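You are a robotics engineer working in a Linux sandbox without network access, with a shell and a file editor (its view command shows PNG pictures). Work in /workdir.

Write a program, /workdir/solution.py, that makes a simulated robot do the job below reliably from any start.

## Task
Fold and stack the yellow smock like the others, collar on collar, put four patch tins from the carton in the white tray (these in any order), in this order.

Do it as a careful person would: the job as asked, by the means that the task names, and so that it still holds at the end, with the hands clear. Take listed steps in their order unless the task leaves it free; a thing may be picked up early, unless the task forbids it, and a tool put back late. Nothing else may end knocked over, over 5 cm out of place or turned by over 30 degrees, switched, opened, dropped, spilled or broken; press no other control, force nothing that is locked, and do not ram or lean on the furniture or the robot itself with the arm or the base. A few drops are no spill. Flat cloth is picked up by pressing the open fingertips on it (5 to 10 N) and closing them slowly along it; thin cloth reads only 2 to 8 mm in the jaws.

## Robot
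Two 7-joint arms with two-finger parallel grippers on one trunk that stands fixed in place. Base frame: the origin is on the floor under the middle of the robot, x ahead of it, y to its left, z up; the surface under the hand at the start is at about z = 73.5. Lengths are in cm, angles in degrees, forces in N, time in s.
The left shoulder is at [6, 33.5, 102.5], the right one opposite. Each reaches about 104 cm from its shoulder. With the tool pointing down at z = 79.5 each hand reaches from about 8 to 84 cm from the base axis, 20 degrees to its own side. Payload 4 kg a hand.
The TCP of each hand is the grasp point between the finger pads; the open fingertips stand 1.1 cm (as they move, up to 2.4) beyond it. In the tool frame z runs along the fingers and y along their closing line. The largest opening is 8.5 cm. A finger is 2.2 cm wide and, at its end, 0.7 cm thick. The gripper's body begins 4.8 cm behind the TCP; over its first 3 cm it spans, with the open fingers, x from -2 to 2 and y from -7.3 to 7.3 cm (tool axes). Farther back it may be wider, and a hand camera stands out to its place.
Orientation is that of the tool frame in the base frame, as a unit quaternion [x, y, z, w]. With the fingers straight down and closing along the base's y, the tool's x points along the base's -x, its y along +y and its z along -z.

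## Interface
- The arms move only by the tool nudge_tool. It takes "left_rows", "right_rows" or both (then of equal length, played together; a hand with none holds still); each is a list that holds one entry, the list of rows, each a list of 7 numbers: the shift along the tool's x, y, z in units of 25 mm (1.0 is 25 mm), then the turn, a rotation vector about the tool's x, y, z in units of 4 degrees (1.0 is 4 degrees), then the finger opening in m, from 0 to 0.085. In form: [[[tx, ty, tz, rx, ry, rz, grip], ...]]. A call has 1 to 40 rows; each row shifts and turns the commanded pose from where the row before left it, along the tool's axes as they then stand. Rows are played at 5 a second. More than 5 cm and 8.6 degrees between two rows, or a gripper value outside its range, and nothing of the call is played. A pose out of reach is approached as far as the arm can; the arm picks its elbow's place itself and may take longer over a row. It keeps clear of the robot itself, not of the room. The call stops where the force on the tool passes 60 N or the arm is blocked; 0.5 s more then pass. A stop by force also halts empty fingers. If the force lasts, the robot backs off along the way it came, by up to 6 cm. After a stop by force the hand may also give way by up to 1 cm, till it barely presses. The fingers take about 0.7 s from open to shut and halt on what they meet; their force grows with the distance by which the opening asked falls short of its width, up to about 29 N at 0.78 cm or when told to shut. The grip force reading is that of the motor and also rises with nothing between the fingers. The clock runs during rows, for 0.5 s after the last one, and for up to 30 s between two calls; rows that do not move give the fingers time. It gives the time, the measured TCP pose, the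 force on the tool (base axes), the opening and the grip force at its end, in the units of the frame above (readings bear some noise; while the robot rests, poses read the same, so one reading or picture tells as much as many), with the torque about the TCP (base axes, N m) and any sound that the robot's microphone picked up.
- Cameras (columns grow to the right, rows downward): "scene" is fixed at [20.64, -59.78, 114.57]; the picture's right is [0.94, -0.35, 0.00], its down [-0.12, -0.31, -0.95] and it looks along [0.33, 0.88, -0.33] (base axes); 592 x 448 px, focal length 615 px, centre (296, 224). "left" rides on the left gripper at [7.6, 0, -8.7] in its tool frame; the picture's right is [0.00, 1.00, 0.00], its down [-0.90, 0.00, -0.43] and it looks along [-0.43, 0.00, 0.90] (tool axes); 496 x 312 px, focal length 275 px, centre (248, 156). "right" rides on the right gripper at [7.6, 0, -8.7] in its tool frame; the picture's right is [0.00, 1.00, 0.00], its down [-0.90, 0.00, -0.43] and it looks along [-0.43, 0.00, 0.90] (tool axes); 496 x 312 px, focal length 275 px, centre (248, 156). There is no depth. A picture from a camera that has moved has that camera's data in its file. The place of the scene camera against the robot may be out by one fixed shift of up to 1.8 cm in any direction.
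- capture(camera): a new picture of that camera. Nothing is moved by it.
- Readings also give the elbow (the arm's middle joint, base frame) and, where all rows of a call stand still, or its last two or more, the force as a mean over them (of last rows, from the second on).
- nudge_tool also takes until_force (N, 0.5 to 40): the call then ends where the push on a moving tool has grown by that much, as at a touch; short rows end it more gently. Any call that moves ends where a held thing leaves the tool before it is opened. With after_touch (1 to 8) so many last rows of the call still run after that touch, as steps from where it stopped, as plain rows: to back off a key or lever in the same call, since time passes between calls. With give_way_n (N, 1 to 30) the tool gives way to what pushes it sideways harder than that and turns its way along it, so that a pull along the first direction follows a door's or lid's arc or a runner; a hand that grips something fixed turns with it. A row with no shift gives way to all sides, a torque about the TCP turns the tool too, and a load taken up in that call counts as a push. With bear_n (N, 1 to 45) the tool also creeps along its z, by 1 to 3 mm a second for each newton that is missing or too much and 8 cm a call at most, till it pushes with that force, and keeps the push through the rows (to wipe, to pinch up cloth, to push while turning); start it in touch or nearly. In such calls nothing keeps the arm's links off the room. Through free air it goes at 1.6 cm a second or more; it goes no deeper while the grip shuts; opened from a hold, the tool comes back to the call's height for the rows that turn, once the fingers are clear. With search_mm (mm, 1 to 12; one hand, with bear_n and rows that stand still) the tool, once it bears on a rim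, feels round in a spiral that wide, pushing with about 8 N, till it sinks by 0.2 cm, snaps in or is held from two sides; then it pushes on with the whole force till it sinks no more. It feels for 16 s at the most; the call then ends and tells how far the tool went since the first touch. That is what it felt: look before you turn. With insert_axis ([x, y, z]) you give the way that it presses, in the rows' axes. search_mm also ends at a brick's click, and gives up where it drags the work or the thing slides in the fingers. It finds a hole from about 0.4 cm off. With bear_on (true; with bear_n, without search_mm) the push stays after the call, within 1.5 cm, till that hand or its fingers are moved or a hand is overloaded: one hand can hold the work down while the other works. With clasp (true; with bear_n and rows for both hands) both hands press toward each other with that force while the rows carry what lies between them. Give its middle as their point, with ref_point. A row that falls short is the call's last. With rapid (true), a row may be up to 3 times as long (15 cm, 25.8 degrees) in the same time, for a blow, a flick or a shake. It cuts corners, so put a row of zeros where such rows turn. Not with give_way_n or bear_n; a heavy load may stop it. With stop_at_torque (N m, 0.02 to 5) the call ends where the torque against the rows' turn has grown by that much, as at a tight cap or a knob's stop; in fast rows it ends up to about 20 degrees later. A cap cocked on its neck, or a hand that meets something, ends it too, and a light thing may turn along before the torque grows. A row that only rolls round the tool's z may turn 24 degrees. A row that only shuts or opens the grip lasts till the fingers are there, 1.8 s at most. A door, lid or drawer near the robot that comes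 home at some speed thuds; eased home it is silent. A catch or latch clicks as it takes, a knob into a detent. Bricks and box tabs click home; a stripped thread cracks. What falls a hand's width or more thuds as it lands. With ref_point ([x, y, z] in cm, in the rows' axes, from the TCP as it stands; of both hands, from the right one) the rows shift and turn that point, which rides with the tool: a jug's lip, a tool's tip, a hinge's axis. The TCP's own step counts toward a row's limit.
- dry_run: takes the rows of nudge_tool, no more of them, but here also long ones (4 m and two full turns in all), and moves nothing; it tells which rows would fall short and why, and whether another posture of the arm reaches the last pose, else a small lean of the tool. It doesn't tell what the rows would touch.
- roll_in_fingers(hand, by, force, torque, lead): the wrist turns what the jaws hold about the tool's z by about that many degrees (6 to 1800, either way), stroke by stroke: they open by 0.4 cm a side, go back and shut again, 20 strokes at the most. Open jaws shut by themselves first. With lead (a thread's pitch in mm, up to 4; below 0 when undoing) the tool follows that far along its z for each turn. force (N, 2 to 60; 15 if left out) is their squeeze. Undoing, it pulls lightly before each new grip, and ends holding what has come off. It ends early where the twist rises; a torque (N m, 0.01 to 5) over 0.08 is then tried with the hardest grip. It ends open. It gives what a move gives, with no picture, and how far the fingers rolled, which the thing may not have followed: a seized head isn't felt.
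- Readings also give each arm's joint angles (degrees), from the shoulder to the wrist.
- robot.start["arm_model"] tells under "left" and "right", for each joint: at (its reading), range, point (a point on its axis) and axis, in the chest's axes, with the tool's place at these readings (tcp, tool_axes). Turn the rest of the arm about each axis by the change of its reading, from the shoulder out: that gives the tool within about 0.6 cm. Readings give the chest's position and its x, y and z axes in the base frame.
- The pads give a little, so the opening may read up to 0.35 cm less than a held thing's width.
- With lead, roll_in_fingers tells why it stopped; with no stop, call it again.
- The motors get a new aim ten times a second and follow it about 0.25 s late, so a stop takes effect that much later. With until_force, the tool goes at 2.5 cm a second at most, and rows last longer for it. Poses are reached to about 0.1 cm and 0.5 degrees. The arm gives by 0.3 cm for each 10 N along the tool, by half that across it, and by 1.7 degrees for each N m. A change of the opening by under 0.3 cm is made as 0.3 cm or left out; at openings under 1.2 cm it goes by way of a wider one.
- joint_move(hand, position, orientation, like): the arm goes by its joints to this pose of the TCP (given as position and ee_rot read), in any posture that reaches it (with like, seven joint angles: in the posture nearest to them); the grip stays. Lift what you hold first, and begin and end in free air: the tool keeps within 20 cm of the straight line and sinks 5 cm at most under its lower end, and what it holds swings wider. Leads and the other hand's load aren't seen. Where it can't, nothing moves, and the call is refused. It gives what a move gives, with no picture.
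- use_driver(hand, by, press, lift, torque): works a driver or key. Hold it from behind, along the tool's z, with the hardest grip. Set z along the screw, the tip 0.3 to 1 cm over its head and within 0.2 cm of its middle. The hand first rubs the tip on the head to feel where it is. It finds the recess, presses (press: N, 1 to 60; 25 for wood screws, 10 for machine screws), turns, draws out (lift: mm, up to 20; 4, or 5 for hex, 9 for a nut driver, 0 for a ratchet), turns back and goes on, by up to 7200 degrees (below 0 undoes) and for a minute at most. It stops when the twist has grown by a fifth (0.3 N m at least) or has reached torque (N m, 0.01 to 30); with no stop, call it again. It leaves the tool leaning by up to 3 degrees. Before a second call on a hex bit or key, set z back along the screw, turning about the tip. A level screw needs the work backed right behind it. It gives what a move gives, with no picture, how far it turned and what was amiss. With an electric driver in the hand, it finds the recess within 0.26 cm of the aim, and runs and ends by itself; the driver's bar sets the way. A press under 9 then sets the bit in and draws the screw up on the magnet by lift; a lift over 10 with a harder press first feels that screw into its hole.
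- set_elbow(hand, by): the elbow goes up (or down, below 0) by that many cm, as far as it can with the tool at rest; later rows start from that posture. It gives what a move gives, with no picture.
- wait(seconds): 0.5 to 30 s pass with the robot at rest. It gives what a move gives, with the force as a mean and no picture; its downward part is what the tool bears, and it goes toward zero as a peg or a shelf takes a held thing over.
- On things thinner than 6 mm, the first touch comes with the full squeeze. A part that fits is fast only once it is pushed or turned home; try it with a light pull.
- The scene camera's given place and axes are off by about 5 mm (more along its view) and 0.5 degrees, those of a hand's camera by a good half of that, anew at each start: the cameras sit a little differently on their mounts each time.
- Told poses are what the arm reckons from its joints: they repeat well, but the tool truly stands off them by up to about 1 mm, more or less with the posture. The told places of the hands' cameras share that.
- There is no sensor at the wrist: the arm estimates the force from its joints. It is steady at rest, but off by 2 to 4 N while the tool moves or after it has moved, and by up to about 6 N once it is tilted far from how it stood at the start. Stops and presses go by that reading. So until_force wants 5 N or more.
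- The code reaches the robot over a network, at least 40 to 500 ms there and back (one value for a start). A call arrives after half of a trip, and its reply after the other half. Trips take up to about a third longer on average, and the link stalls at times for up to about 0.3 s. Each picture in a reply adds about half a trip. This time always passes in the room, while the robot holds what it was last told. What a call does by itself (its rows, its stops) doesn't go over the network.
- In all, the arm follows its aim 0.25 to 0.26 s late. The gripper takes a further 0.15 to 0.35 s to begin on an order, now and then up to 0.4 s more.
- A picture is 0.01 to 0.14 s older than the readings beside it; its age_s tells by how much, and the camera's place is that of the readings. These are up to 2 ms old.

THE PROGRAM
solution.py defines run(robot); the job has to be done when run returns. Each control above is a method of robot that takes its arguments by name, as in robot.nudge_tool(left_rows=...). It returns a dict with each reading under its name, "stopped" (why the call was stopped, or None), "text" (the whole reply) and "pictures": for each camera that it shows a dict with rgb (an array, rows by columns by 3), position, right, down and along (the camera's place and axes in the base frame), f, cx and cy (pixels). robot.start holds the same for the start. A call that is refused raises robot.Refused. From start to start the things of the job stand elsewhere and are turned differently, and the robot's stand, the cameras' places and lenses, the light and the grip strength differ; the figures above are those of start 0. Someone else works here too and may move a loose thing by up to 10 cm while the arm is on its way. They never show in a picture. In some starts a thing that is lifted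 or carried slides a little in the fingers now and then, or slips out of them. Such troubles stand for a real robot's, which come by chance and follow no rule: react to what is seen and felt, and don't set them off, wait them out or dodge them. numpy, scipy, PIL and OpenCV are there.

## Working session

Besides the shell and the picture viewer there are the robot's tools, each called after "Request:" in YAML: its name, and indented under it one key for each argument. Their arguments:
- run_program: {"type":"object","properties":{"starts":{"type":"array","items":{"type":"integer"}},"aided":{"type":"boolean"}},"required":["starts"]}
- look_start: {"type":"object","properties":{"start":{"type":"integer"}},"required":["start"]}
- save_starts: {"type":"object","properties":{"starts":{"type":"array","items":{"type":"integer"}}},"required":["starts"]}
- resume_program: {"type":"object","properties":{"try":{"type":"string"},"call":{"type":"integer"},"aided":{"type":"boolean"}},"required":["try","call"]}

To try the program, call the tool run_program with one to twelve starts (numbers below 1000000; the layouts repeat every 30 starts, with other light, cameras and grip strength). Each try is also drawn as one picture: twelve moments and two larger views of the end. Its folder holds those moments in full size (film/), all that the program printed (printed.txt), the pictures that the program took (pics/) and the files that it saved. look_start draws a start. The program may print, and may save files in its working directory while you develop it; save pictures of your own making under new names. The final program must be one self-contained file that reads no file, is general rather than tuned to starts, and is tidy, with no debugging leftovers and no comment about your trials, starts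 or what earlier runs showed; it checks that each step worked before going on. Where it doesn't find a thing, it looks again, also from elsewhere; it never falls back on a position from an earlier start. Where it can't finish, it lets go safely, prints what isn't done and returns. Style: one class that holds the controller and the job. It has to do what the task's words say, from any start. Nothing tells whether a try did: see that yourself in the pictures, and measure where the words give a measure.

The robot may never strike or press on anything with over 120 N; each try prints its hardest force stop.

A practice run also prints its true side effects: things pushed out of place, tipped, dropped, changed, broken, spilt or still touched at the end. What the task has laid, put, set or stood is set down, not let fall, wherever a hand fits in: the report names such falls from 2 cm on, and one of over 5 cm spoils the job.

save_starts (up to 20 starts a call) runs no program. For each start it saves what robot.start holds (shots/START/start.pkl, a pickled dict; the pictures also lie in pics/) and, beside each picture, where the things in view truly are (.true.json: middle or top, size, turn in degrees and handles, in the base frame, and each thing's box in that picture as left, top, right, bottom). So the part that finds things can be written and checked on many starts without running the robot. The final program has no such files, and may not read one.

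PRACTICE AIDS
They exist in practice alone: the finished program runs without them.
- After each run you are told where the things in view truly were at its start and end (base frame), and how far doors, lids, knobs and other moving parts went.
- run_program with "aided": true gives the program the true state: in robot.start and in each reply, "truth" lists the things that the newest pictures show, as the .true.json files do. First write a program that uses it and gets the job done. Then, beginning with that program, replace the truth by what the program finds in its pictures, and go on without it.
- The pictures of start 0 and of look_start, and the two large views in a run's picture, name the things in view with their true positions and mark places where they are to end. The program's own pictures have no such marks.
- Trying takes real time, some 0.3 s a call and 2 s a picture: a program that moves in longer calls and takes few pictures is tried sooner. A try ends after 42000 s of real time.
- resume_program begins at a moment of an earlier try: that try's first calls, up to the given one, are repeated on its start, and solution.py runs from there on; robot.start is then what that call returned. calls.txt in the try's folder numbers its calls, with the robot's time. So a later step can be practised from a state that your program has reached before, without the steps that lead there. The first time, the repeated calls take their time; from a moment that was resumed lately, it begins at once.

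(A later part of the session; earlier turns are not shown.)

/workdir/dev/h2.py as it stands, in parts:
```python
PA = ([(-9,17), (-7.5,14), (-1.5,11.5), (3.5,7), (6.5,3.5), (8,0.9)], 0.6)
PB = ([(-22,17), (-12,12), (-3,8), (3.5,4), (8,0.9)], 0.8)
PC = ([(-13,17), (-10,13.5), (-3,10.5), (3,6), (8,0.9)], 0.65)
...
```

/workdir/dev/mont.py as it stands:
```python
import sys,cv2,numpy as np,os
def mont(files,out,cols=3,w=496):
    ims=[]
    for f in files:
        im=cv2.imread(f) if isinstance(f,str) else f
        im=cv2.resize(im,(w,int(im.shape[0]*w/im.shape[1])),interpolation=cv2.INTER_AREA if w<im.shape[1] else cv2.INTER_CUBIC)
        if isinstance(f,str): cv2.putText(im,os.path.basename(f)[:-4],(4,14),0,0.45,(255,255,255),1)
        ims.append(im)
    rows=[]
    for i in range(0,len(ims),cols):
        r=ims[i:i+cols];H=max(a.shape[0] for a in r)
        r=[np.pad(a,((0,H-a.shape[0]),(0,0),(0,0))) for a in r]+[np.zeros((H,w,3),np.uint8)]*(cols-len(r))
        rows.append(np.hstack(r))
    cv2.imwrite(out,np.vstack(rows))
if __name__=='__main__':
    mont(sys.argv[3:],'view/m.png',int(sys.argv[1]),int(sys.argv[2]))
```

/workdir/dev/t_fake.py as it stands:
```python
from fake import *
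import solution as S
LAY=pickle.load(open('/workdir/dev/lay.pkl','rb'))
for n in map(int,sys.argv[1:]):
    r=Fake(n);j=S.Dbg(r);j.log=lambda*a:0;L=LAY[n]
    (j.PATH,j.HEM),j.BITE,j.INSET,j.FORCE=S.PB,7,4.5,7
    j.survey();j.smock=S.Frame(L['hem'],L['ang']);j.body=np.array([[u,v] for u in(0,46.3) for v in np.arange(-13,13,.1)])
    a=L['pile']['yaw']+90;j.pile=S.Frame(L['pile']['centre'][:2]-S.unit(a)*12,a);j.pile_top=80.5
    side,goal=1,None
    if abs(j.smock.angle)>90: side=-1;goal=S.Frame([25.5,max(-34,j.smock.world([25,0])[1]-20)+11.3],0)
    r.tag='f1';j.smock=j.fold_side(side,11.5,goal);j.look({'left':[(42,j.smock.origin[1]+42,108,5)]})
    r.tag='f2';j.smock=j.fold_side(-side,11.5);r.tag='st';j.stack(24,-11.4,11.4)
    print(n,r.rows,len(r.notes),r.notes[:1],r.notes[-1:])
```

Request:
run_program:
  starts: [1,2,12,13,16,25,26,18,3,8,22,27]
  aided: true

```text
start 1: the program ran to its end; ended at 142 s after 64 calls; force stops 0; side effects: none; picture: runs/009_start1/film.png
truly, at the start (base frame, cm): yellow rain smock middle [51.0, -12.0, 73.9], its own corners (two of the hem, then the upper outer ends) [[24.5, 5.3, 74.2], [25.6, -30.4, 74.7], [64.3, -38.7, 74.5], [62.4, 15.6, 74.5]], the middle of its top edge [73.4, -11.2, 73.7], 100% lying open; patch tin middle [68.9, 29.4, 75.2], turned -149.0 degrees; white tray top [74.0, 47.4, 73.9], turned -89.0 degrees; patch tin middle [71.9, 17.6, 75.2], turned -80.0 degrees; patch tin middle [64.6, 21.7, 75.2], turned -126.0 degrees; patch tin middle [76.2, 25.3, 75.2], turned -103.0 degrees; folded rain smock middle [35.8, 30.1, 79.6], turned -89.0 degrees; folded rain smock middle [36.0, 31.0, 77.5], turned -89.0 degrees; folded rain smock middle [35.6, 30.0, 75.6], turned -90.0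 degrees; brown work board middle [36.0, 30.1, 74.0], turned -90.0 degrees; carton middle [70.4, 23.5, 74.2], turned -119.0 degrees; order tray middle [74.0, 47.4, 75.0], turned -89.0 degrees
truly, at the end (base frame, cm): yellow rain smock middle [35.5, 29.3, 80.4], its own corners (two of the hem, then the upper outer ends) [[46.2, 42.5, 76.4], [46.1, 18.4, 79.2], [42.1, 22.3, 81.1], [36.8, 45.8, 73.6]], the middle of its top edge [48.5, 27.6, 80.6], 43% lying open; patch tin middle [68.9, 29.4, 75.2], turned -149.0 degrees; white tray top [74.0, 47.4, 73.9], turned -89.0 degrees; patch tin middle [71.9, 17.6, 75.2], turned -80.0 degrees; patch tin middle [64.6, 21.7, 75.2], turned -126.0 degrees; patch tin middle [76.2, 25.3, 75.2], turned -103.0 degrees; folded rain smock middle [36.0, 31.0, 77.5], turned -89.0 degrees; folded rain smock middle [35.6, 30.0, 75.6], turned -90.0 degrees; brown work board middle [36.0, 30.1, 74.0], turned -90.0 degrees; carton middle [70.4, 23.5, 74.2], turned -119.0 degrees
pile [24. 30.] 0 [24.2 21.8] 80.5
fold1 v 11.2 edge [11.1 10.9 10.9] shift [0.3 1.2] 1.0 fit 0.16
f1 TRUE hem,hem,sl,sl,neck [[0.3, 5.5], [-0.1, -17.4], [38.2, -27.0], [36.3, 1.1], [48.1, -0.0]] top 76.2
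fold2 v 11.3 edges [[-11.0, 16.0], [-11.4, 16.3], [-12.0, 16.2]] shift [ 0.3 -2.2] -0.4 fit 0.27
f2 TRUE hem,hem,sl,sl,neck [[0.7, 14.9], [0.5, -5.4], [35.9, -5.3], [36.3, 11.2], [48.1, 0.1]] top 77.1
held [0.72, 0.65]
end TRUE hem,hem,sl,sl,neck [[22.2, 12.5], [22.1, -11.6], [18.1, -7.7], [12.8, 15.8], [24.5, -2.4]] top 83.2

start 2: the program ran to its end; ended at 139 s after 64 calls; force stops 0; side effects: none; picture: runs/009_start2/film.png
truly, at the start (base frame, cm): yellow rain smock middle [51.0, -2.0, 73.9], its own corners (two of the hem, then the upper outer ends) [[25.2, 16.3, 74.2], [24.9, -19.4, 74.7], [63.1, -29.3, 74.5], [63.5, 25.1, 74.5]], the middle of its top edge [73.4, -2.2, 73.7], 100% lying open; patch tin middle [74.3, 26.4, 75.2], turned -49.0 degrees; white tray top [64.3, 60.4, 73.9], turned -102.0 degrees; patch tin middle [79.9, 32.7, 75.2], turned -3.0 degrees; patch tin middle [73.3, 38.5, 75.2], turned -26.0 degrees; patch tin middle [67.7, 32.3, 75.2], turned -72.0 degrees; folded rain smock middle [36.2, 37.7, 79.6], turned -86.0 degrees; folded rain smock middle [36.2, 39.0, 77.5], turned -86.0 degrees; folded rain smock middle [36.0, 37.7, 75.6], turned -87.0 degrees; brown work board middle [36.4, 37.8, 74.0], turned -86.0 degrees
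truly, at the end (base frame, cm): yellow rain smock middle [35.5, 37.7, 80.6], its own corners (two of the hem, then the upper outer ends) [[45.7, 50.7, 76.3], [47.2, 29.0, 81.3], [42.3, 35.9, 81.1], [34.4, 52.9, 73.6]], the middle of its top edge [48.6, 37.1, 81.1], 41% lying open; patch tin middle [74.3, 26.4, 75.2], turned -49.0 degrees; white tray top [64.3, 60.4, 73.9], turned -102.0 degrees; patch tin middle [79.9, 32.7, 75.2], turned -3.0 degrees; patch tin middle [73.3, 38.5, 75.2], turned -26.0 degrees; patch tin middle [67.7, 32.3, 75.2], turned -72.0 degrees; folded rain smock middle [36.2, 37.7, 79.6], turned -86.0 degrees; folded rain smock middle [36.2, 39.0, 77.5], turned -86.0 degrees; folded rain smock middle [36.0, 37.7, 75.6], turned -87.0 degrees; brown work board middle [36.4, 37.8, 74.0], turned -86.0 degrees; carton middle [73.8, 32.5, 74.2], turned -42.0 degrees
pile [24.3 37. ] 4 [24.9 22.2] 80.5
fold1 v 11.4 edge [11.3 10.6 10.6] shift [0.5 1.8] 1.2 fit 0.14
f1 TRUE hem,hem,sl,sl,neck [[-0.2, 7.1], [-0.3, -17.6], [38.0, -27.5], [35.8, -2.0], [47.9, -0.3]] top 76.5
fold2 v 11.9 edges [[-12.3, 14.7], [-11.7, 15.0], [-11.7, 15.1]] shift [ 0.  -0.3] -1.8 fit 0.19
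f2 TRUE hem,hem,sl,sl,neck [[-0.1, 14.7], [0.4, -7.1], [38.9, 2.4], [36.1, 6.8], [48.0, -0.2]] top 76.7
held [0.64, 0.96]
end TRUE hem,hem,sl,sl,neck [[22.2, 12.2], [22.3, -9.5], [17.9, -2.3], [11.1, 15.2], [24.2, -1.5]] top 83.6

start 12: the program ran to its end; ended at 150 s after 64 calls; force stops 0; side effects: none; picture: runs/009_start12/film.png
truly, at the start (base frame, cm): yellow rain smock middle [51.0, -22.0, 73.9], its own corners (two of the hem, then the upper outer ends) [[25.0, -3.9, 74.2], [25.1, -39.7, 74.7], [63.4, -49.1, 74.5], [63.3, 5.2, 74.5]], the middle of its top edge [73.4, -21.9, 73.7], 100% lying open; patch tin middle [71.3, 22.2, 75.2], turned 81.0 degrees; white tray top [71.1, 40.5, 73.9], turned -82.0 degrees; patch tin middle [76.9, 16.0, 75.2], turned 35.0 degrees; patch tin middle [70.3, 10.1, 75.2], turned 12.0 degrees; patch tin middle [64.7, 16.4, 75.2], turned 58.0 degrees; folded rain smock middle [38.0, 22.5, 79.6], turned -98.0 degrees; folded rain smock middle [38.8, 23.0, 77.5], turned -98.0 degrees; folded rain smock middle [37.7, 22.5, 75.6], turned -99.0 degrees; brown work board middle [38.2, 22.5, 74.0], turned -98.0 degrees; order tray middle [71.1, 40.5, 75.0], turned -82.0 degrees; carton middle [70.8, 16.2, 74.2], turned 42.0 degrees
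truly, at the end (base frame, cm): yellow rain smock middle [36.8, 21.8, 80.9], its own corners (two of the hem, then the upper outer ends) [[49.6, 33.4, 78.6], [46.3, 13.4, 81.5], [42.9, 22.3, 81.1], [40.4, 36.3, 73.6]], the middle of its top edge [49.2, 16.9, 80.7], 39% lying open; patch tin middle [71.3, 22.2, 75.2], turned 81.0 degrees; white tray top [71.1, 40.5, 73.9], turned -82.0 degrees; patch tin middle [76.9, 16.0, 75.2], turned 35.0 degrees; patch tin middle [70.3, 10.1, 75.2], turned 12.0 degrees; patch tin middle [64.7, 16.4, 75.2], turned 58.0 degrees; folded rain smock middle [38.0, 22.5, 79.6], turned -98.0 degrees; folded rain smock middle [38.8, 23.0, 77.5], turned -98.0 degrees; folded rain smock middle [37.7, 22.5, 75.6], turned -99.0 degrees; brown work board middle [38.2, 22.5, 74.0], turned -98.0 degrees; carton middle [70.8, 16.2, 74.2], turned 42.0 degrees
pile [26.  24.6] -8 [24.8 22.1] 80.3
fold1 v 11.4 edge [12.  12.5 12.6] shift [0.4 1.3] 1.0 fit 0.14
f1 TRUE hem,hem,sl,sl,neck [[0.5, 7.3], [0.0, -17.8], [38.5, -27.3], [36.5, 0.8], [48.1, -0.1]] top 76.6
fold2 v 10.2 edges [[-11.3, 16.0], [-10.5, 16.7], [-10.5, 17.7]] shift [-0.3 -0.8] -1.0 fit 0.16
f2 TRUE hem,hem,sl,sl,neck [[-0.1, 15.6], [0.8, -4.1], [39.4, 5.6], [36.9, 10.1], [48.3, -0.3]] top 75.9
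held [0.48, 0.78]
end TRUE hem,hem,sl,sl,neck [[22.1, 12.1], [21.7, -8.2], [17.1, 0.1], [12.6, 13.6], [24.1, -4.3]] top 83.4

start 13: the program ran to its end; ended at 144 s after 64 calls; force stops 0; side effects: none; picture: runs/009_start13/film.png
truly, at the start (base frame, cm): yellow rain smock middle [51.0, -2.0, 73.9], its own corners (two of the hem, then the upper outer ends) [[25.2, 16.4, 74.2], [24.9, -19.4, 74.7], [63.1, -29.3, 74.5], [63.6, 25.1, 74.5]], the middle of its top edge [73.4, -2.2, 73.7], 100% lying open; patch tin middle [76.5, 41.6, 75.2], turned 97.0 degrees; white tray top [58.5, 60.9, 73.9], turned -92.0 degrees; patch tin middle [68.3, 39.5, 75.2], turned 143.0 degrees; patch tin middle [78.6, 33.0, 75.2], turned 74.0 degrees; patch tin middle [70.5, 31.0, 75.2], turned 120.0 degrees; order tray middle [58.5, 60.9, 75.0], turned -92.0 degrees; folded rain smock middle [39.1, 35.6, 79.6], turned -91.0 degrees; folded rain smock middle [39.5, 36.4, 77.5], turned -90.0 degrees; folded rain smock middle [38.8, 35.5, 75.6], turned -92.0 degrees; brown work board middle [39.3, 35.6, 74.0], turned -91.0 degrees; carton middle [73.5, 36.3, 74.2], turned 104.0 degrees
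truly, at the end (base frame, cm): yellow rain smock middle [37.8, 34.5, 80.8], its own corners (two of the hem, then the upper outer ends) [[48.3, 47.7, 78.2], [48.5, 26.2, 81.4], [42.4, 35.5, 81.1], [40.3, 51.2, 73.6]], the middle of its top edge [50.8, 31.0, 80.7], 40% lying open; patch tin middle [76.5, 41.6, 75.2], turned 97.0 degrees; white tray top [58.5, 60.9, 73.9], turned -92.0 degrees; patch tin middle [68.3, 39.5, 75.2], turned 143.0 degrees; patch tin middle [78.6, 33.0, 75.2], turned 74.0 degrees; patch tin middle [70.5, 31.0, 75.2], turned 120.0 degrees; folded rain smock middle [39.1, 35.6, 79.6], turned -91.0 degrees; folded rain smock middle [39.5, 36.4, 77.5], turned -90.0 degrees; folded rain smock middle [38.8, 35.5, 75.6], turned -92.0 degrees; brown work board middle [39.3, 35.6, 74.0], turned -91.0 degrees; carton middle [73.5, 36.3, 74.2], turned 104.0 degrees
pile [26.5 35.9] 0 [24.8 22. ] 80.2
fold1 v 11.4 edge [12.2 12.6 12.2] shift [-0.2  1.5] 0.5 fit 0.19
f1 TRUE hem,hem,sl,sl,neck [[1.2, 7.5], [-0.1, -17.5], [37.8, -27.5], [35.8, -0.3], [48.1, -0.7]] top 76.3
fold2 v 10.2 edges [[-10.7, 17.3], [-10.2, 17.6], [-9.9, 17.4]] shift [ 0.1 -0.7] -1.4 fit 0.29
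f2 TRUE hem,hem,sl,sl,neck [[0.6, 16.8], [0.4, -5.0], [37.0, 1.1], [35.5, 8.8], [48.1, -0.1]] top 76.2
held [0.36, 0.68]
end TRUE hem,hem,sl,sl,neck [[21.8, 11.8], [22.0, -9.7], [15.9, -0.4], [13.8, 15.3], [24.3, -4.9]] top 83.3

start 16: the program ran to its end; ended at 143 s after 64 calls; force stops 0; side effects: none; picture: runs/009_start16/film.png
truly, at the start (base frame, cm): yellow rain smock middle [51.0, -7.0, 73.9], its own corners (two of the hem, then the upper outer ends) [[24.2, 9.9, 74.2], [25.9, -25.8, 74.7], [64.7, -33.5, 74.5], [62.0, 20.8, 74.5]], the middle of its top edge [73.4, -5.8, 73.7], 100% lying open; patch tin middle [75.1, 24.4, 75.2], turned -102.0 degrees; white tray top [65.9, 57.6, 73.9], turned -101.0 degrees; patch tin middle [82.0, 29.9, 75.2], turned -125.0 degrees; patch tin middle [76.7, 36.4, 75.2], turned -171.0 degrees; patch tin middle [69.8, 30.9, 75.2], turned -148.0 degrees; folded rain smock middle [37.7, 38.2, 79.6], turned -85.0 degrees; folded rain smock middle [37.6, 39.5, 77.5], turned -85.0 degrees; folded rain smock middle [37.4, 38.2, 75.6], turned -86.0 degrees; brown work board middle [37.9, 38.3, 74.0], turned -86.0 degrees; order tray middle [65.9, 57.6, 75.0], turned -101.0 degrees; carton middle [75.9, 30.4, 74.2], turned -141.0 degrees
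truly, at the end (base frame, cm): yellow rain smock middle [37.3, 37.9, 80.6], its own corners (two of the hem, then the upper outer ends) [[47.7, 51.4, 77.4], [49.0, 27.0, 78.7], [41.8, 38.5, 81.1], [41.3, 51.5, 75.4]], the middle of its top edge [50.3, 37.2, 80.7], 39% lying open; patch tin middle [75.1, 24.4, 75.2], turned -102.0 degrees; white tray top [65.9, 57.6, 73.9], turned -101.0 degrees; patch tin middle [82.0, 29.9, 75.2], turned -125.0 degrees; patch tin middle [76.7, 36.4, 75.2], turned -171.0 degrees; patch tin middle [69.8, 30.9, 75.2], turned -148.0 degrees; folded rain smock middle [37.6, 39.5, 77.5], turned -85.0 degrees; folded rain smock middle [37.4, 38.2, 75.6], turned -86.0 degrees; brown work board middle [37.9, 38.3, 74.0], turned -86.0 degrees; carton middle [75.9, 30.4, 74.2], turned -141.0 degrees
pile [25.9 37.2] 5 [24.3 21.8] 80.5
fold1 v 11.2 edge [11.2 10.7 10.8] shift [-0.   1.5] 0.6 fit 0.14
f1 TRUE hem,hem,sl,sl,neck [[0.4, 5.3], [0.4, -17.6], [38.6, -27.1], [35.9, 2.0], [48.4, 0.0]] top 75.8
fold2 v 11.4 edges [[-12.9, 14.6], [-11.7, 14.9], [-11.4, 15.2]] shift [-0.1 -0.5] -1.5 fit 0.27
f2 TRUE hem,hem,sl,sl,neck [[0.2, 14.2], [0.6, -8.1], [38.6, 3.5], [35.6, 11.4], [48.2, 0.3]] top 76.6
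held [0.87, 0.81]
end TRUE hem,hem,sl,sl,neck [[23.0, 12.2], [22.1, -12.2], [15.9, -0.1], [16.6, 12.9], [24.3, -2.2]] top 83.5

start 25: the program ran to its end; ended at 136 s after 64 calls; force stops 0; side effects: none; picture: runs/009_start25/film.png
truly, at the start (base frame, cm): yellow rain smock middle [51.0, -12.0, 73.9], its own corners (two of the hem, then the upper outer ends) [[25.2, 6.3, 74.2], [24.9, -29.4, 74.7], [63.1, -39.3, 74.5], [63.5, 15.1, 74.5]], the middle of its top edge [73.4, -12.2, 73.7], 100% lying open; patch tin middle [71.3, 29.6, 75.2], turned -138.0 degrees; white tray top [64.5, 50.3, 73.9], turned -100.0 degrees; patch tin middle [79.3, 27.0, 75.2], turned -92.0 degrees; patch tin middle [76.7, 18.6, 75.2], turned -69.0 degrees; patch tin middle [68.7, 21.2, 75.2], turned -115.0 degrees; order tray middle [64.5, 50.3, 75.0], turned -100.0 degrees; folded rain smock middle [37.0, 25.8, 79.6], turned -83.0 degrees; folded rain smock middle [36.8, 27.0, 77.5], turned -83.0 degrees; folded rain smock middle [36.7, 25.8, 75.6], turned -84.0 degrees; brown work board middle [37.2, 25.9, 74.0], turned -83.0 degrees; carton middle [74.0, 24.1, 74.2], turned -108.0 degrees
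truly, at the end (base frame, cm): yellow rain smock middle [36.1, 24.9, 80.9], its own corners (two of the hem, then the upper outer ends) [[45.6, 39.2, 77.9], [48.6, 17.5, 80.7], [40.9, 26.8, 81.2], [34.9, 39.3, 73.6]], the middle of its top edge [49.0, 24.4, 81.0], 39% lying open; patch tin middle [71.3, 29.6, 75.2], turned -138.0 degrees; white tray top [64.5, 50.3, 73.9], turned -100.0 degrees; patch tin middle [79.3, 27.0, 75.2], turned -92.0 degrees; patch tin middle [76.7, 18.6, 75.2], turned -69.0 degrees; patch tin middle [68.7, 21.2, 75.2], turned -115.0 degrees; folded rain smock middle [35.6, 26.3, 79.6], turned -90.0 degrees; folded rain smock middle [36.8, 27.0, 77.5], turned -83.0 degrees; folded rain smock middle [36.7, 25.8, 75.6], turned -84.0 degrees; brown work board middle [37.2, 25.9, 74.0], turned -83.0 degrees
pile [24.8 24.7] 7 [24.4 22. ] 80.2
fold1 v 11.4 edge [11.8 11.9 11.6] shift [0.  1.3] 1.2 fit 0.1
f1 TRUE hem,hem,sl,sl,neck [[0.2, 6.7], [-0.3, -17.8], [38.1, -27.6], [35.2, -1.0], [48.0, -0.4]] top 76.0
fold2 v 10.8 edges [[-11.7, 16.3], [-11.0, 17.0], [-10.6, 16.8]] shift [ 0.1 -0.5] -2.4 fit 0.16
f2 TRUE hem,hem,sl,sl,neck [[-0.3, 15.8], [0.3, -6.0], [39.1, 4.2], [34.8, 8.6], [48.0, -0.1]] top 77.0
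held [0.61, 0.96]
end TRUE hem,hem,sl,sl,neck [[22.3, 12.0], [22.8, -9.9], [16.2, 0.2], [11.7, 13.4], [24.0, -3.1]] top 83.4

start 26: the program ran to its end; ended at 140 s after 64 calls; force stops 0; side effects: none; picture: runs/009_start26/film.png
truly, at the start (base frame, cm): yellow rain smock middle [51.0, -12.0, 73.9], its own corners (two of the hem, then the upper outer ends) [[25.0, 6.1, 74.2], [25.1, -29.6, 74.7], [63.4, -39.1, 74.5], [63.3, 15.2, 74.5]], the middle of its top edge [73.4, -12.0, 73.7], 100% lying open; patch tin middle [68.9, 29.9, 75.2], turned 161.0 degrees; white tray top [63.4, 55.1, 73.9], turned -78.0 degrees; patch tin middle [77.5, 28.0, 75.2], turned 138.0 degrees; patch tin middle [75.7, 19.8, 75.2], turned -176.0 degrees; patch tin middle [67.1, 21.7, 75.2], turned -153.0 degrees; order tray middle [63.4, 55.1, 75.0], turned -78.0 degrees; folded rain smock middle [37.5, 25.6, 79.6], turned -94.0 degrees; folded rain smock middle [38.3, 26.2, 77.5], turned -93.0 degrees; carton middle [72.3, 24.9, 74.2], turned 168.0 degrees; folded rain smock middle [37.2, 25.6, 75.6], turned -95.0 degrees; brown work board middle [37.7, 25.7, 74.0], turned -94.0 degrees
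truly, at the end (base frame, cm): yellow rain smock middle [36.3, 24.7, 80.8], its own corners (two of the hem, then the upper outer ends) [[48.6, 36.7, 78.3], [46.5, 16.3, 81.5], [42.1, 24.3, 81.1], [37.9, 43.1, 73.6]], the middle of its top edge [49.0, 21.7, 80.7], 40% lying open; patch tin middle [68.9, 29.9, 75.2], turned 161.0 degrees; white tray top [63.4, 55.1, 73.9], turned -78.0 degrees; patch tin middle [77.5, 28.0, 75.2], turned 138.0 degrees; patch tin middle [75.7, 19.8, 75.2], turned -176.0 degrees; patch tin middle [67.1, 21.7, 75.2], turned -153.0 degrees; folded rain smock middle [37.4, 25.6, 79.6], turned -94.0 degrees; folded rain smock middle [38.3, 26.2, 77.5], turned -93.0 degrees; folded rain smock middle [37.2, 25.6, 75.6], turned -95.0 degrees; brown work board middle [37.7, 25.7, 74.0], turned -94.0 degrees; carton middle [72.3, 24.9, 74.2], turned 168.0 degrees
pile [25.2 26.6] -4 [24.7 22.1] 80.3
fold1 v 11.4 edge [11.8 12.1 11.8] shift [0.2 1.5] 0.9 fit 0.18
f1 TRUE hem,hem,sl,sl,neck [[0.9, 8.8], [0.2, -17.5], [38.4, -27.2], [33.9, 7.1], [48.4, -0.1]] top 76.5
fold2 v 10.6 edges [[-11.3, 16.7], [-10.8, 17.2], [-11.0, 17.0]] shift [-0. -1.] -1.0 fit 0.23
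f2 TRUE hem,hem,sl,sl,neck [[0.7, 16.3], [0.7, -5.1], [37.3, -2.5], [34.3, 16.5], [48.4, 0.1]] top 76.6
held [0.72, 0.8]
end TRUE hem,hem,sl,sl,neck [[22.7, 11.5], [21.9, -9.0], [17.0, -1.2], [11.6, 17.3], [24.1, -3.4]] top 83.4

start 18: the program ran to its end; ended at 154 s after 64 calls; force stops 0; side effects: none; picture: runs/009_start18/film.png
truly, at the start (base frame, cm): yellow rain smock middle [51.0, -21.9, 73.9], its own corners (two of the hem, then the upper outer ends) [[23.9, -5.5, 74.2], [26.2, -41.2, 74.7], [65.1, -48.3, 74.5], [61.6, 6.0, 74.5]], the middle of its top edge [73.3, -20.5, 73.7], 100% lying open; patch tin middle [76.6, 22.3, 75.2], turned 44.0 degrees; white tray top [68.1, 42.9, 73.9], turned -74.0 degrees; patch tin middle [77.3, 13.9, 75.2], turned -2.0 degrees; patch tin middle [67.9, 21.6, 75.2], turned 21.0 degrees; patch tin middle [68.5, 13.2, 75.2], turned -25.0 degrees; folded rain smock middle [39.6, 20.4, 79.6], turned -85.0 degrees; folded rain smock middle [39.5, 21.6, 77.5], turned -84.0 degrees; folded rain smock middle [39.4, 20.3, 75.6], turned -86.0 degrees; brown work board middle [39.8, 20.5, 74.0], turned -85.0 degrees; carton middle [72.6, 17.8, 74.2], turned 5.0 degrees; order tray middle [68.1, 42.9, 75.0], turned -74.0 degrees
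truly, at the end (base frame, cm): yellow rain smock middle [38.4, 20.6, 80.6], its own corners (two of the hem, then the upper outer ends) [[48.4, 33.1, 76.3], [49.4, 11.1, 81.3], [44.4, 18.8, 81.2], [38.1, 37.5, 73.6]], the middle of its top edge [51.6, 19.4, 80.8], 42% lying open; patch tin middle [76.6, 22.3, 75.2], turned 44.0 degrees; white tray top [68.1, 42.9, 73.9], turned -74.0 degrees; patch tin middle [77.3, 13.9, 75.2], turned -2.0 degrees; patch tin middle [67.9, 21.6, 75.2], turned 21.0 degrees; patch tin middle [68.5, 13.2, 75.2], turned -25.0 degrees; folded rain smock middle [39.6, 20.4, 79.6], turned -85.0 degrees; folded rain smock middle [39.5, 21.6, 77.5], turned -84.0 degrees; folded rain smock middle [39.4, 20.3, 75.6], turned -86.0 degrees; brown work board middle [39.8, 20.5, 74.0], turned -85.0 degrees; carton middle [72.6, 17.8, 74.2], turned 5.0 degrees
pile [27.3 19.2] 5 [24.4 21.8] 80.5
fold1 v 11.3 edge [10.4 10.3 10.3] shift [0.3 1.7] 1.3 fit 0.16
f1 TRUE hem,hem,sl,sl,neck [[0.4, 4.5], [0.1, -17.2], [38.5, -27.0], [36.5, -2.5], [48.3, 0.2]] top 76.4
SHORT 97.7 None left hand out of reach, approached as far as the arm can: row 2 (row 2: joint 4 at its end (1 is at the shoulder); short by 1.1 cm and 0.0 degrees)
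fold2 v 12.0 edges [[-12.3, 14.7], [-11.7, 15.0], [-12.0, 15.1]] shift [ 0.2 -1.3] -1.3 fit 0.21
f2 TRUE hem,hem,sl,sl,neck [[0.4, 13.5], [1.1, -6.4], [40.1, 1.9], [36.2, 7.2], [48.4, 0.7]] top 76.9
held [0.81, 0.75]
end TRUE hem,hem,sl,sl,neck [[22.2, 12.0], [21.3, -10.0], [17.0, -1.9], [12.3, 17.3], [24.2, -1.9]] top 83.6

start 3: the program crashed; ended at 25 s after 10 calls; force stops 0; side effects: none; picture: runs/009_start3/film.png
truly, at the start (base frame, cm): yellow rain smock middle [49.2, -17.0, 73.9], its own corners (two of the hem, then the upper outer ends) [[74.5, -35.9, 74.2], [75.6, -0.2, 74.7], [37.6, 10.6, 74.5], [36.0, -43.8, 74.5]], the middle of its top edge [26.8, -16.3, 73.7], 100% lying open; patch tin middle [69.8, 25.7, 75.2], turned -10.0 degrees; white tray top [68.1, 46.0, 73.9], turned -77.0 degrees; patch tin middle [66.0, 18.2, 75.2], turned -56.0 degrees; patch tin middle [73.9, 14.3, 75.2], turned -33.0 degrees; patch tin middle [77.6, 21.8, 75.2], turned 13.0 degrees; folded rain smock middle [38.1, 25.5, 79.6], turned -89.0 degrees; folded rain smock middle [38.2, 26.6, 77.5], turned -88.0 degrees; folded rain smock middle [37.8, 25.5, 75.6], turned -90.0 degrees; brown work board middle [38.3, 25.6, 74.0], turned -89.0 degrees; order tray middle [68.1, 46.0, 75.0], turned -77.0 degrees; carton middle [71.8, 20.0, 74.2], turned -26.0 degrees
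truly, at the end (base frame, cm): yellow rain smock middle [49.2, -17.0, 73.9], its own corners (two of the hem, then the upper outer ends) [[74.5, -35.9, 74.2], [75.6, -0.2, 74.7], [37.6, 10.6, 74.5], [36.0, -43.8, 74.5]], the middle of its top edge [26.8, -16.3, 73.7], 100% lying open; patch tin middle [69.8, 25.7, 75.2], turned -10.0 degrees; white tray top [68.1, 46.0, 73.9], turned -77.0 degrees; patch tin middle [66.0, 18.2, 75.2], turned -56.0 degrees; patch tin middle [73.9, 14.3, 75.2], turned -33.0 degrees; patch tin middle [77.6, 21.8, 75.2], turned 13.0 degrees; order tray middle [68.1, 46.0, 75.0], turned -77.0 degrees; folded rain smock middle [38.1, 25.5, 79.6], turned -89.0 degrees; carton middle [71.8, 20.0, 74.2], turned -26.0 degrees; folded rain smock middle [38.2, 26.6, 77.5], turned -88.0 degrees
Traceback (most recent call last):
  File "solution.py", line 514, in run
    j.find_pile(p["left"])
    ~~~~~~~~~~~^^^^^^^^^^^
  File "solution.py", line 327, in find_pile
    raise Failure("no pile in sight")
<run_path>.Failure: no pile in sight

start 8: the program crashed; ended at 31 s after 17 calls; force stops 0; side effects: none; picture: runs/009_start8/film.png
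truly, at the start (base frame, cm): yellow rain smock middle [49.2, -22.0, 73.9], its own corners (two of the hem, then the upper outer ends) [[75.2, -40.1, 74.2], [75.0, -4.3, 74.7], [36.7, 5.1, 74.5], [36.9, -49.2, 74.5]], the middle of its top edge [26.8, -22.1, 73.7], 100% lying open; patch tin middle [68.2, 17.4, 75.2], turned 45.0 degrees; white tray top [69.7, 43.7, 73.9], turned -87.0 degrees; patch tin middle [72.2, 10.1, 75.2], turned -1.0 degrees; patch tin middle [75.9, 21.6, 75.2], turned 68.0 degrees; patch tin middle [79.9, 14.3, 75.2], turned 22.0 degrees; folded rain smock middle [38.3, 26.6, 79.6], turned -80.0 degrees; folded rain smock middle [38.1, 27.6, 77.5], turned -79.0 degrees; folded rain smock middle [38.1, 26.6, 75.6], turned -81.0 degrees; brown work board middle [38.5, 26.7, 74.0], turned -80.0 degrees; carton middle [74.0, 15.8, 74.2], turned 29.0 degrees; order tray middle [69.7, 43.7, 75.0], turned -87.0 degrees
truly, at the end (base frame, cm): yellow rain smock middle [49.2, -22.0, 73.9], its own corners (two of the hem, then the upper outer ends) [[75.2, -40.1, 74.2], [75.0, -4.3, 74.7], [36.7, 5.1, 74.5], [36.9, -49.2, 74.5]], the middle of its top edge [26.8, -22.1, 73.7], 100% lying open; patch tin middle [68.2, 17.4, 75.2], turned 45.0 degrees; white tray top [69.7, 43.7, 73.9], turned -87.0 degrees; patch tin middle [72.2, 10.1, 75.2], turned -1.0 degrees; patch tin middle [75.9, 21.6, 75.2], turned 68.0 degrees; patch tin middle [79.9, 14.3, 75.2], turned 22.0 degrees; folded rain smock middle [38.3, 26.6, 79.6], turned -80.0 degrees; folded rain smock middle [38.1, 27.6, 77.5], turned -79.0 degrees; folded rain smock middle [38.1, 26.6, 75.6], turned -81.0 degrees; brown work board middle [38.5, 26.7, 74.0], turned -80.0 degrees
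pile [26.9 24.7] 10 [24.4 21.7] 80.5
Traceback (most recent call last):
  File "solution.py", line 522, in run
    g = j.fold_side(side, W / 2 + 0.2, goal)
  File "solution.py", line 396, in fold_side
    self.jump(hand, *self.pose(hand, np.r_[spots[hand], TABLE + 12], rots[hand]), swing[hand])
    ~~~~~~~~~^^^^^^^^^^^^^^^^^^^^^^^^^^^^^^^^^^^^^^^^^^^^^^^^^^^^^^^^^^^^^^^^^^^^^^^^^^^^^^^^^
  File "solution.py", line 475, in jump
    super().jump(hand, *a, **k)
    ~~~~~~~~~~~~^^^^^^^^^^^^^^^
  File "solution.py", line 133, in jump
    self.state = self.robot.joint_move(hand=hand, position=position.tolist(),
                 ~~~~~~~~~~~~~~~~~~~~~^^^^^^^^^^^^^^^^^^^^^^^^^^^^^^^^^^^^^^^
Refused: it found no way there; nothing moved

start 22: the program ran to its end; ended at 164 s after 66 calls; force stops 0; side effects: none; picture: runs/009_start22/film.png
truly, at the start (base frame, cm): yellow rain smock middle [49.2, -12.0, 73.9], its own corners (two of the hem, then the upper outer ends) [[74.7, -30.7, 74.2], [75.5, 5.1, 74.7], [37.4, 15.4, 74.5], [36.3, -38.9, 74.5]], the middle of its top edge [26.8, -11.5, 73.7], 100% lying open; patch tin middle [67.1, 16.5, 75.2], turned -37.0 degrees; white tray top [72.9, 55.2, 73.9], turned -63.0 degrees; patch tin middle [68.1, 24.8, 75.2], turned 9.0 degrees; patch tin middle [76.8, 23.8, 75.2], turned 32.0 degrees; patch tin middle [75.8, 15.4, 75.2], turned -14.0 degrees; folded rain smock middle [38.7, 31.3, 79.6], turned -82.0 degrees; folded rain smock middle [38.6, 32.4, 77.5], turned -82.0 degrees; folded rain smock middle [38.5, 31.2, 75.6], turned -83.0 degrees; brown work board middle [38.9, 31.3, 74.0], turned -82.0 degrees; carton middle [71.9, 20.1, 74.2], turned -7.0 degrees; order tray middle [72.9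, 55.2, 75.0], turned -63.0 degrees
truly, at the end (base frame, cm): yellow rain smock middle [37.2, 31.5, 80.6], its own corners (two of the hem, then the upper outer ends) [[47.3, 45.0, 80.8], [49.9, 22.1, 76.4], [39.5, 13.1, 73.6], [41.2, 34.0, 81.1]], the middle of its top edge [49.6, 34.6, 81.0], 40% lying open; patch tin middle [67.1, 16.5, 75.2], turned -37.0 degrees; white tray top [72.9, 55.2, 73.9], turned -63.0 degrees; patch tin middle [68.1, 24.8, 75.2], turned 9.0 degrees; patch tin middle [76.8, 23.8, 75.2], turned 32.0 degrees; patch tin middle [75.8, 15.4, 75.2], turned -14.0 degrees; folded rain smock middle [38.7, 31.3, 79.6], turned -82.0 degrees; folded rain smock middle [38.6, 32.4, 77.5], turned -82.0 degrees; folded rain smock middle [38.5, 31.2, 75.6], turned -83.0 degrees; brown work board middle [38.9, 31.3, 74.0], turned -82.0 degrees; carton middle [71.9, 20.1, 74.2], turned -7.0 degrees
pile [26.5 29.8] 8 [24.8 22.2] 80.4
fold1 v 11.4 edge [11.4 11.3 11.7] shift [ 0.1 -1.6] 0.6 fit 0.12
f1 TRUE hem,hem,sl,sl,neck [[-0.3, 17.8], [0.5, -6.9], [35.5, -9.9], [37.8, 26.6], [47.8, -0.3]] top 76.4
fold2 v 11.2 edges [[-15.2, 12.2], [-15.4, 11.8], [-18.5, 11.7]] shift [0.2 0.8] 1.0 fit 0.21
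f2 TRUE hem,hem,sl,sl,neck [[0.0, 6.9], [0.2, -14.4], [35.1, -19.2], [34.9, 6.2], [47.8, -0.1]] top 76.8
held [0.68, 0.4]
end TRUE hem,hem,sl,sl,neck [[22.6, 12.3], [22.1, -10.8], [10.6, -18.3], [15.1, 2.2], [23.5, 1.7]] top 83.8

start 27: the program crashed; ended at 79 s after 33 calls; force stops 0; side effects: none; picture: runs/009_start27/film.png
truly, at the start (base frame, cm): yellow rain smock middle [49.2, -12.0, 73.9], its own corners (two of the hem, then the upper outer ends) [[75.4, -29.8, 74.2], [74.8, 6.0, 74.7], [36.4, 14.9, 74.5], [37.2, -39.4, 74.5]], the middle of its top edge [26.8, -12.4, 73.7], 100% lying open; patch tin middle [76.5, 24.5, 75.2], turned 16.0 degrees; white tray top [68.3, 53.0, 73.9], turned -103.0 degrees; patch tin middle [65.1, 28.8, 75.2], turned 39.0 degrees; patch tin middle [73.2, 32.2, 75.2], turned 62.0 degrees; patch tin middle [68.4, 21.0, 75.2], turned -7.0 degrees; folded rain smock middle [39.6, 38.7, 79.6], turned -88.0 degrees; folded rain smock middle [39.6, 39.9, 77.5], turned -87.0 degrees; folded rain smock middle [39.3, 38.7, 75.6], turned -89.0 degrees; brown work board middle [39.8, 38.8, 74.0], turned -88.0 degrees; order tray middle [68.3, 53.0, 75.0], turned -103.0 degrees; carton middle [70.8, 26.6, 74.2], turned 23.0 degrees
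truly, at the end (base frame, cm): yellow rain smock middle [52.6, -19.6, 74.3], its own corners (two of the hem, then the upper outer ends) [[28.0, -14.6, 73.7], [27.3, -27.8, 73.7], [64.0, -22.2, 74.5], [63.1, 3.8, 74.9]], the middle of its top edge [74.1, -22.7, 73.7], 79% lying open; patch tin middle [76.5, 24.5, 75.2], turned 16.0 degrees; white tray top [68.3, 53.0, 73.9], turned -103.0 degrees; patch tin middle [65.1, 28.8, 75.2], turned 39.0 degrees; patch tin middle [73.2, 32.2, 75.2], turned 62.0 degrees; patch tin middle [68.4, 21.0, 75.2], turned -7.0 degrees; smock tub middle [64.5, -54.9, 77.0], turned -87.0 degrees
pile [27.6 38.4] 2 [24.6 22. ] 80.5
SHORT 71.8 None left hand out of reach, approached as far as the arm can: row 2 (row 2: joint 4 at its end (1 is at the shoulder); short by 1.0 cm and 0.0 degrees)
SHORT 78.6 None right hand out of reach, approached as far as the arm can: row 5 (row 5: the arm would meet the other arm; short by 1.9 cm and 2.0 degrees)
fold1 v 11.3 edge [ 8.8 10.5 11.2] shift [ 0.8 -4.9] 3.5 fit 0.63
f1 TRUE hem,hem,sl,sl,neck [[2.4, 11.1], [0.9, -2.0], [37.9, 1.3], [38.6, 27.3], [47.9, 0.2]] top 76.6
Traceback (most recent call last):
  File "solution.py", line 528, in run
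    g = j.fold_side(-side, v)
  File "solution.py", line 396, in fold_side
    self.jump(hand, *self.pose(hand, np.r_[spots[hand], TABLE + 12], rots[hand]), swing[hand])
    ~~~~~~~~~^^^^^^^^^^^^^^^^^^^^^^^^^^^^^^^^^^^^^^^^^^^^^^^^^^^^^^^^^^^^^^^^^^^^^^^^^^^^^^^^^
  File "solution.py", line 475, in jump
    super().jump(hand, *a, **k)
    ~~~~~~~~~~~~^^^^^^^^^^^^^^^
  File "solution.py", line 133, in jump
    self.state = self.robot.joint_move(hand=hand, position=position.tolist(),
                 ~~~~~~~~~~~~~~~~~~~~~^^^^^^^^^^^^^^^^^^^^^^^^^^^^^^^^^^^^^^^
Refused: it found no way there; nothing moved
```

```bash
cd /workdir
python3 - <<'P'
import cv2,glob,numpy as np,sys
sys.path.insert(0,'dev')
from mont import mont
ims=[]
for s in (2,12,16,25,26,18):
    im=cv2.imread(sorted(glob.glob(f'runs/009_start{s}/pics/*_left.png'))[-1])[30:280,123:373].copy();cv2.putText(im,str(s),(4,14),0,.5,(255,255,255));ims.append(im)
for s in (2,12,16,25,26,18):
    im=cv2.imread(sorted(glob.glob(f'runs/009_start{s}/pics/*_right.png'))[-1])[0:250,73:423].copy();ims.append(im)
for s in (2,12,16,25,26,18):
    im=cv2.imread(sorted(glob.glob(f'runs/009_start{s}/pics/*_scene.png'))[3]); b,g,r=[im[...,i].astype(int) for i in range(3)]
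    m=cv2.morphologyEx(((g-b>0.45*r)&(r>60)).astype('u1'),cv2.MORPH_OPEN,np.ones((7,7),'u1'))
    ys,xs=np.nonzero(m);x0=np.clip(int(np.median(xs))-150,0,292);y0=np.clip(int(np.median(ys))-170,0,148)
    ims.append(im[y0:y0+300,x0:x0+300])
mont(ims,'view/m.png',6,250)
P
```

```text
(no output)
```

View /workdir/view/m.png

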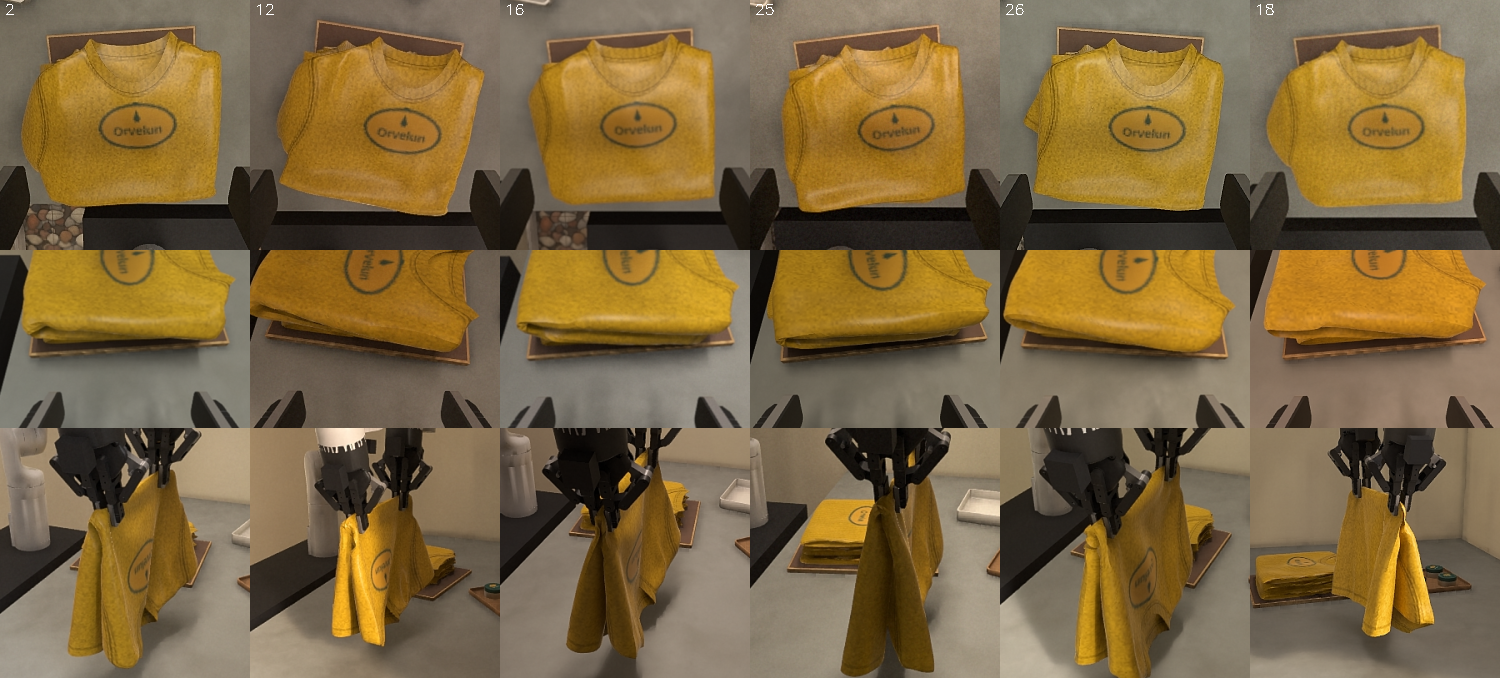

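```bash
cd /workdir; python3 - <<'P'
import cv2,glob,numpy as np,sys
sys.path.insert(0,'dev')
from mont import mont
ims=[]
for s in (2,12,13,16,25,18,3,8,22,27):
    im=cv2.imread(sorted(glob.glob(f'runs/009_start{s}/pics/*_left.png'))[2])[0:200,60:470].copy();cv2.putText(im,str(s),(4,14),0,.5,(255,255,255));ims.append(im)
im=cv2.imread(sorted(glob.glob(f'runs/009_start3/pics/*_left.png'))[1])[0:200,86:496];ims.append(im)
im=cv2.imread(sorted(glob.glob(f'runs/009_start22/pics/*_scene.png'))[1])[:289];ims.append(im)
mont(ims,'view/m.png',4,375)
P
```

```text
(no output)
```

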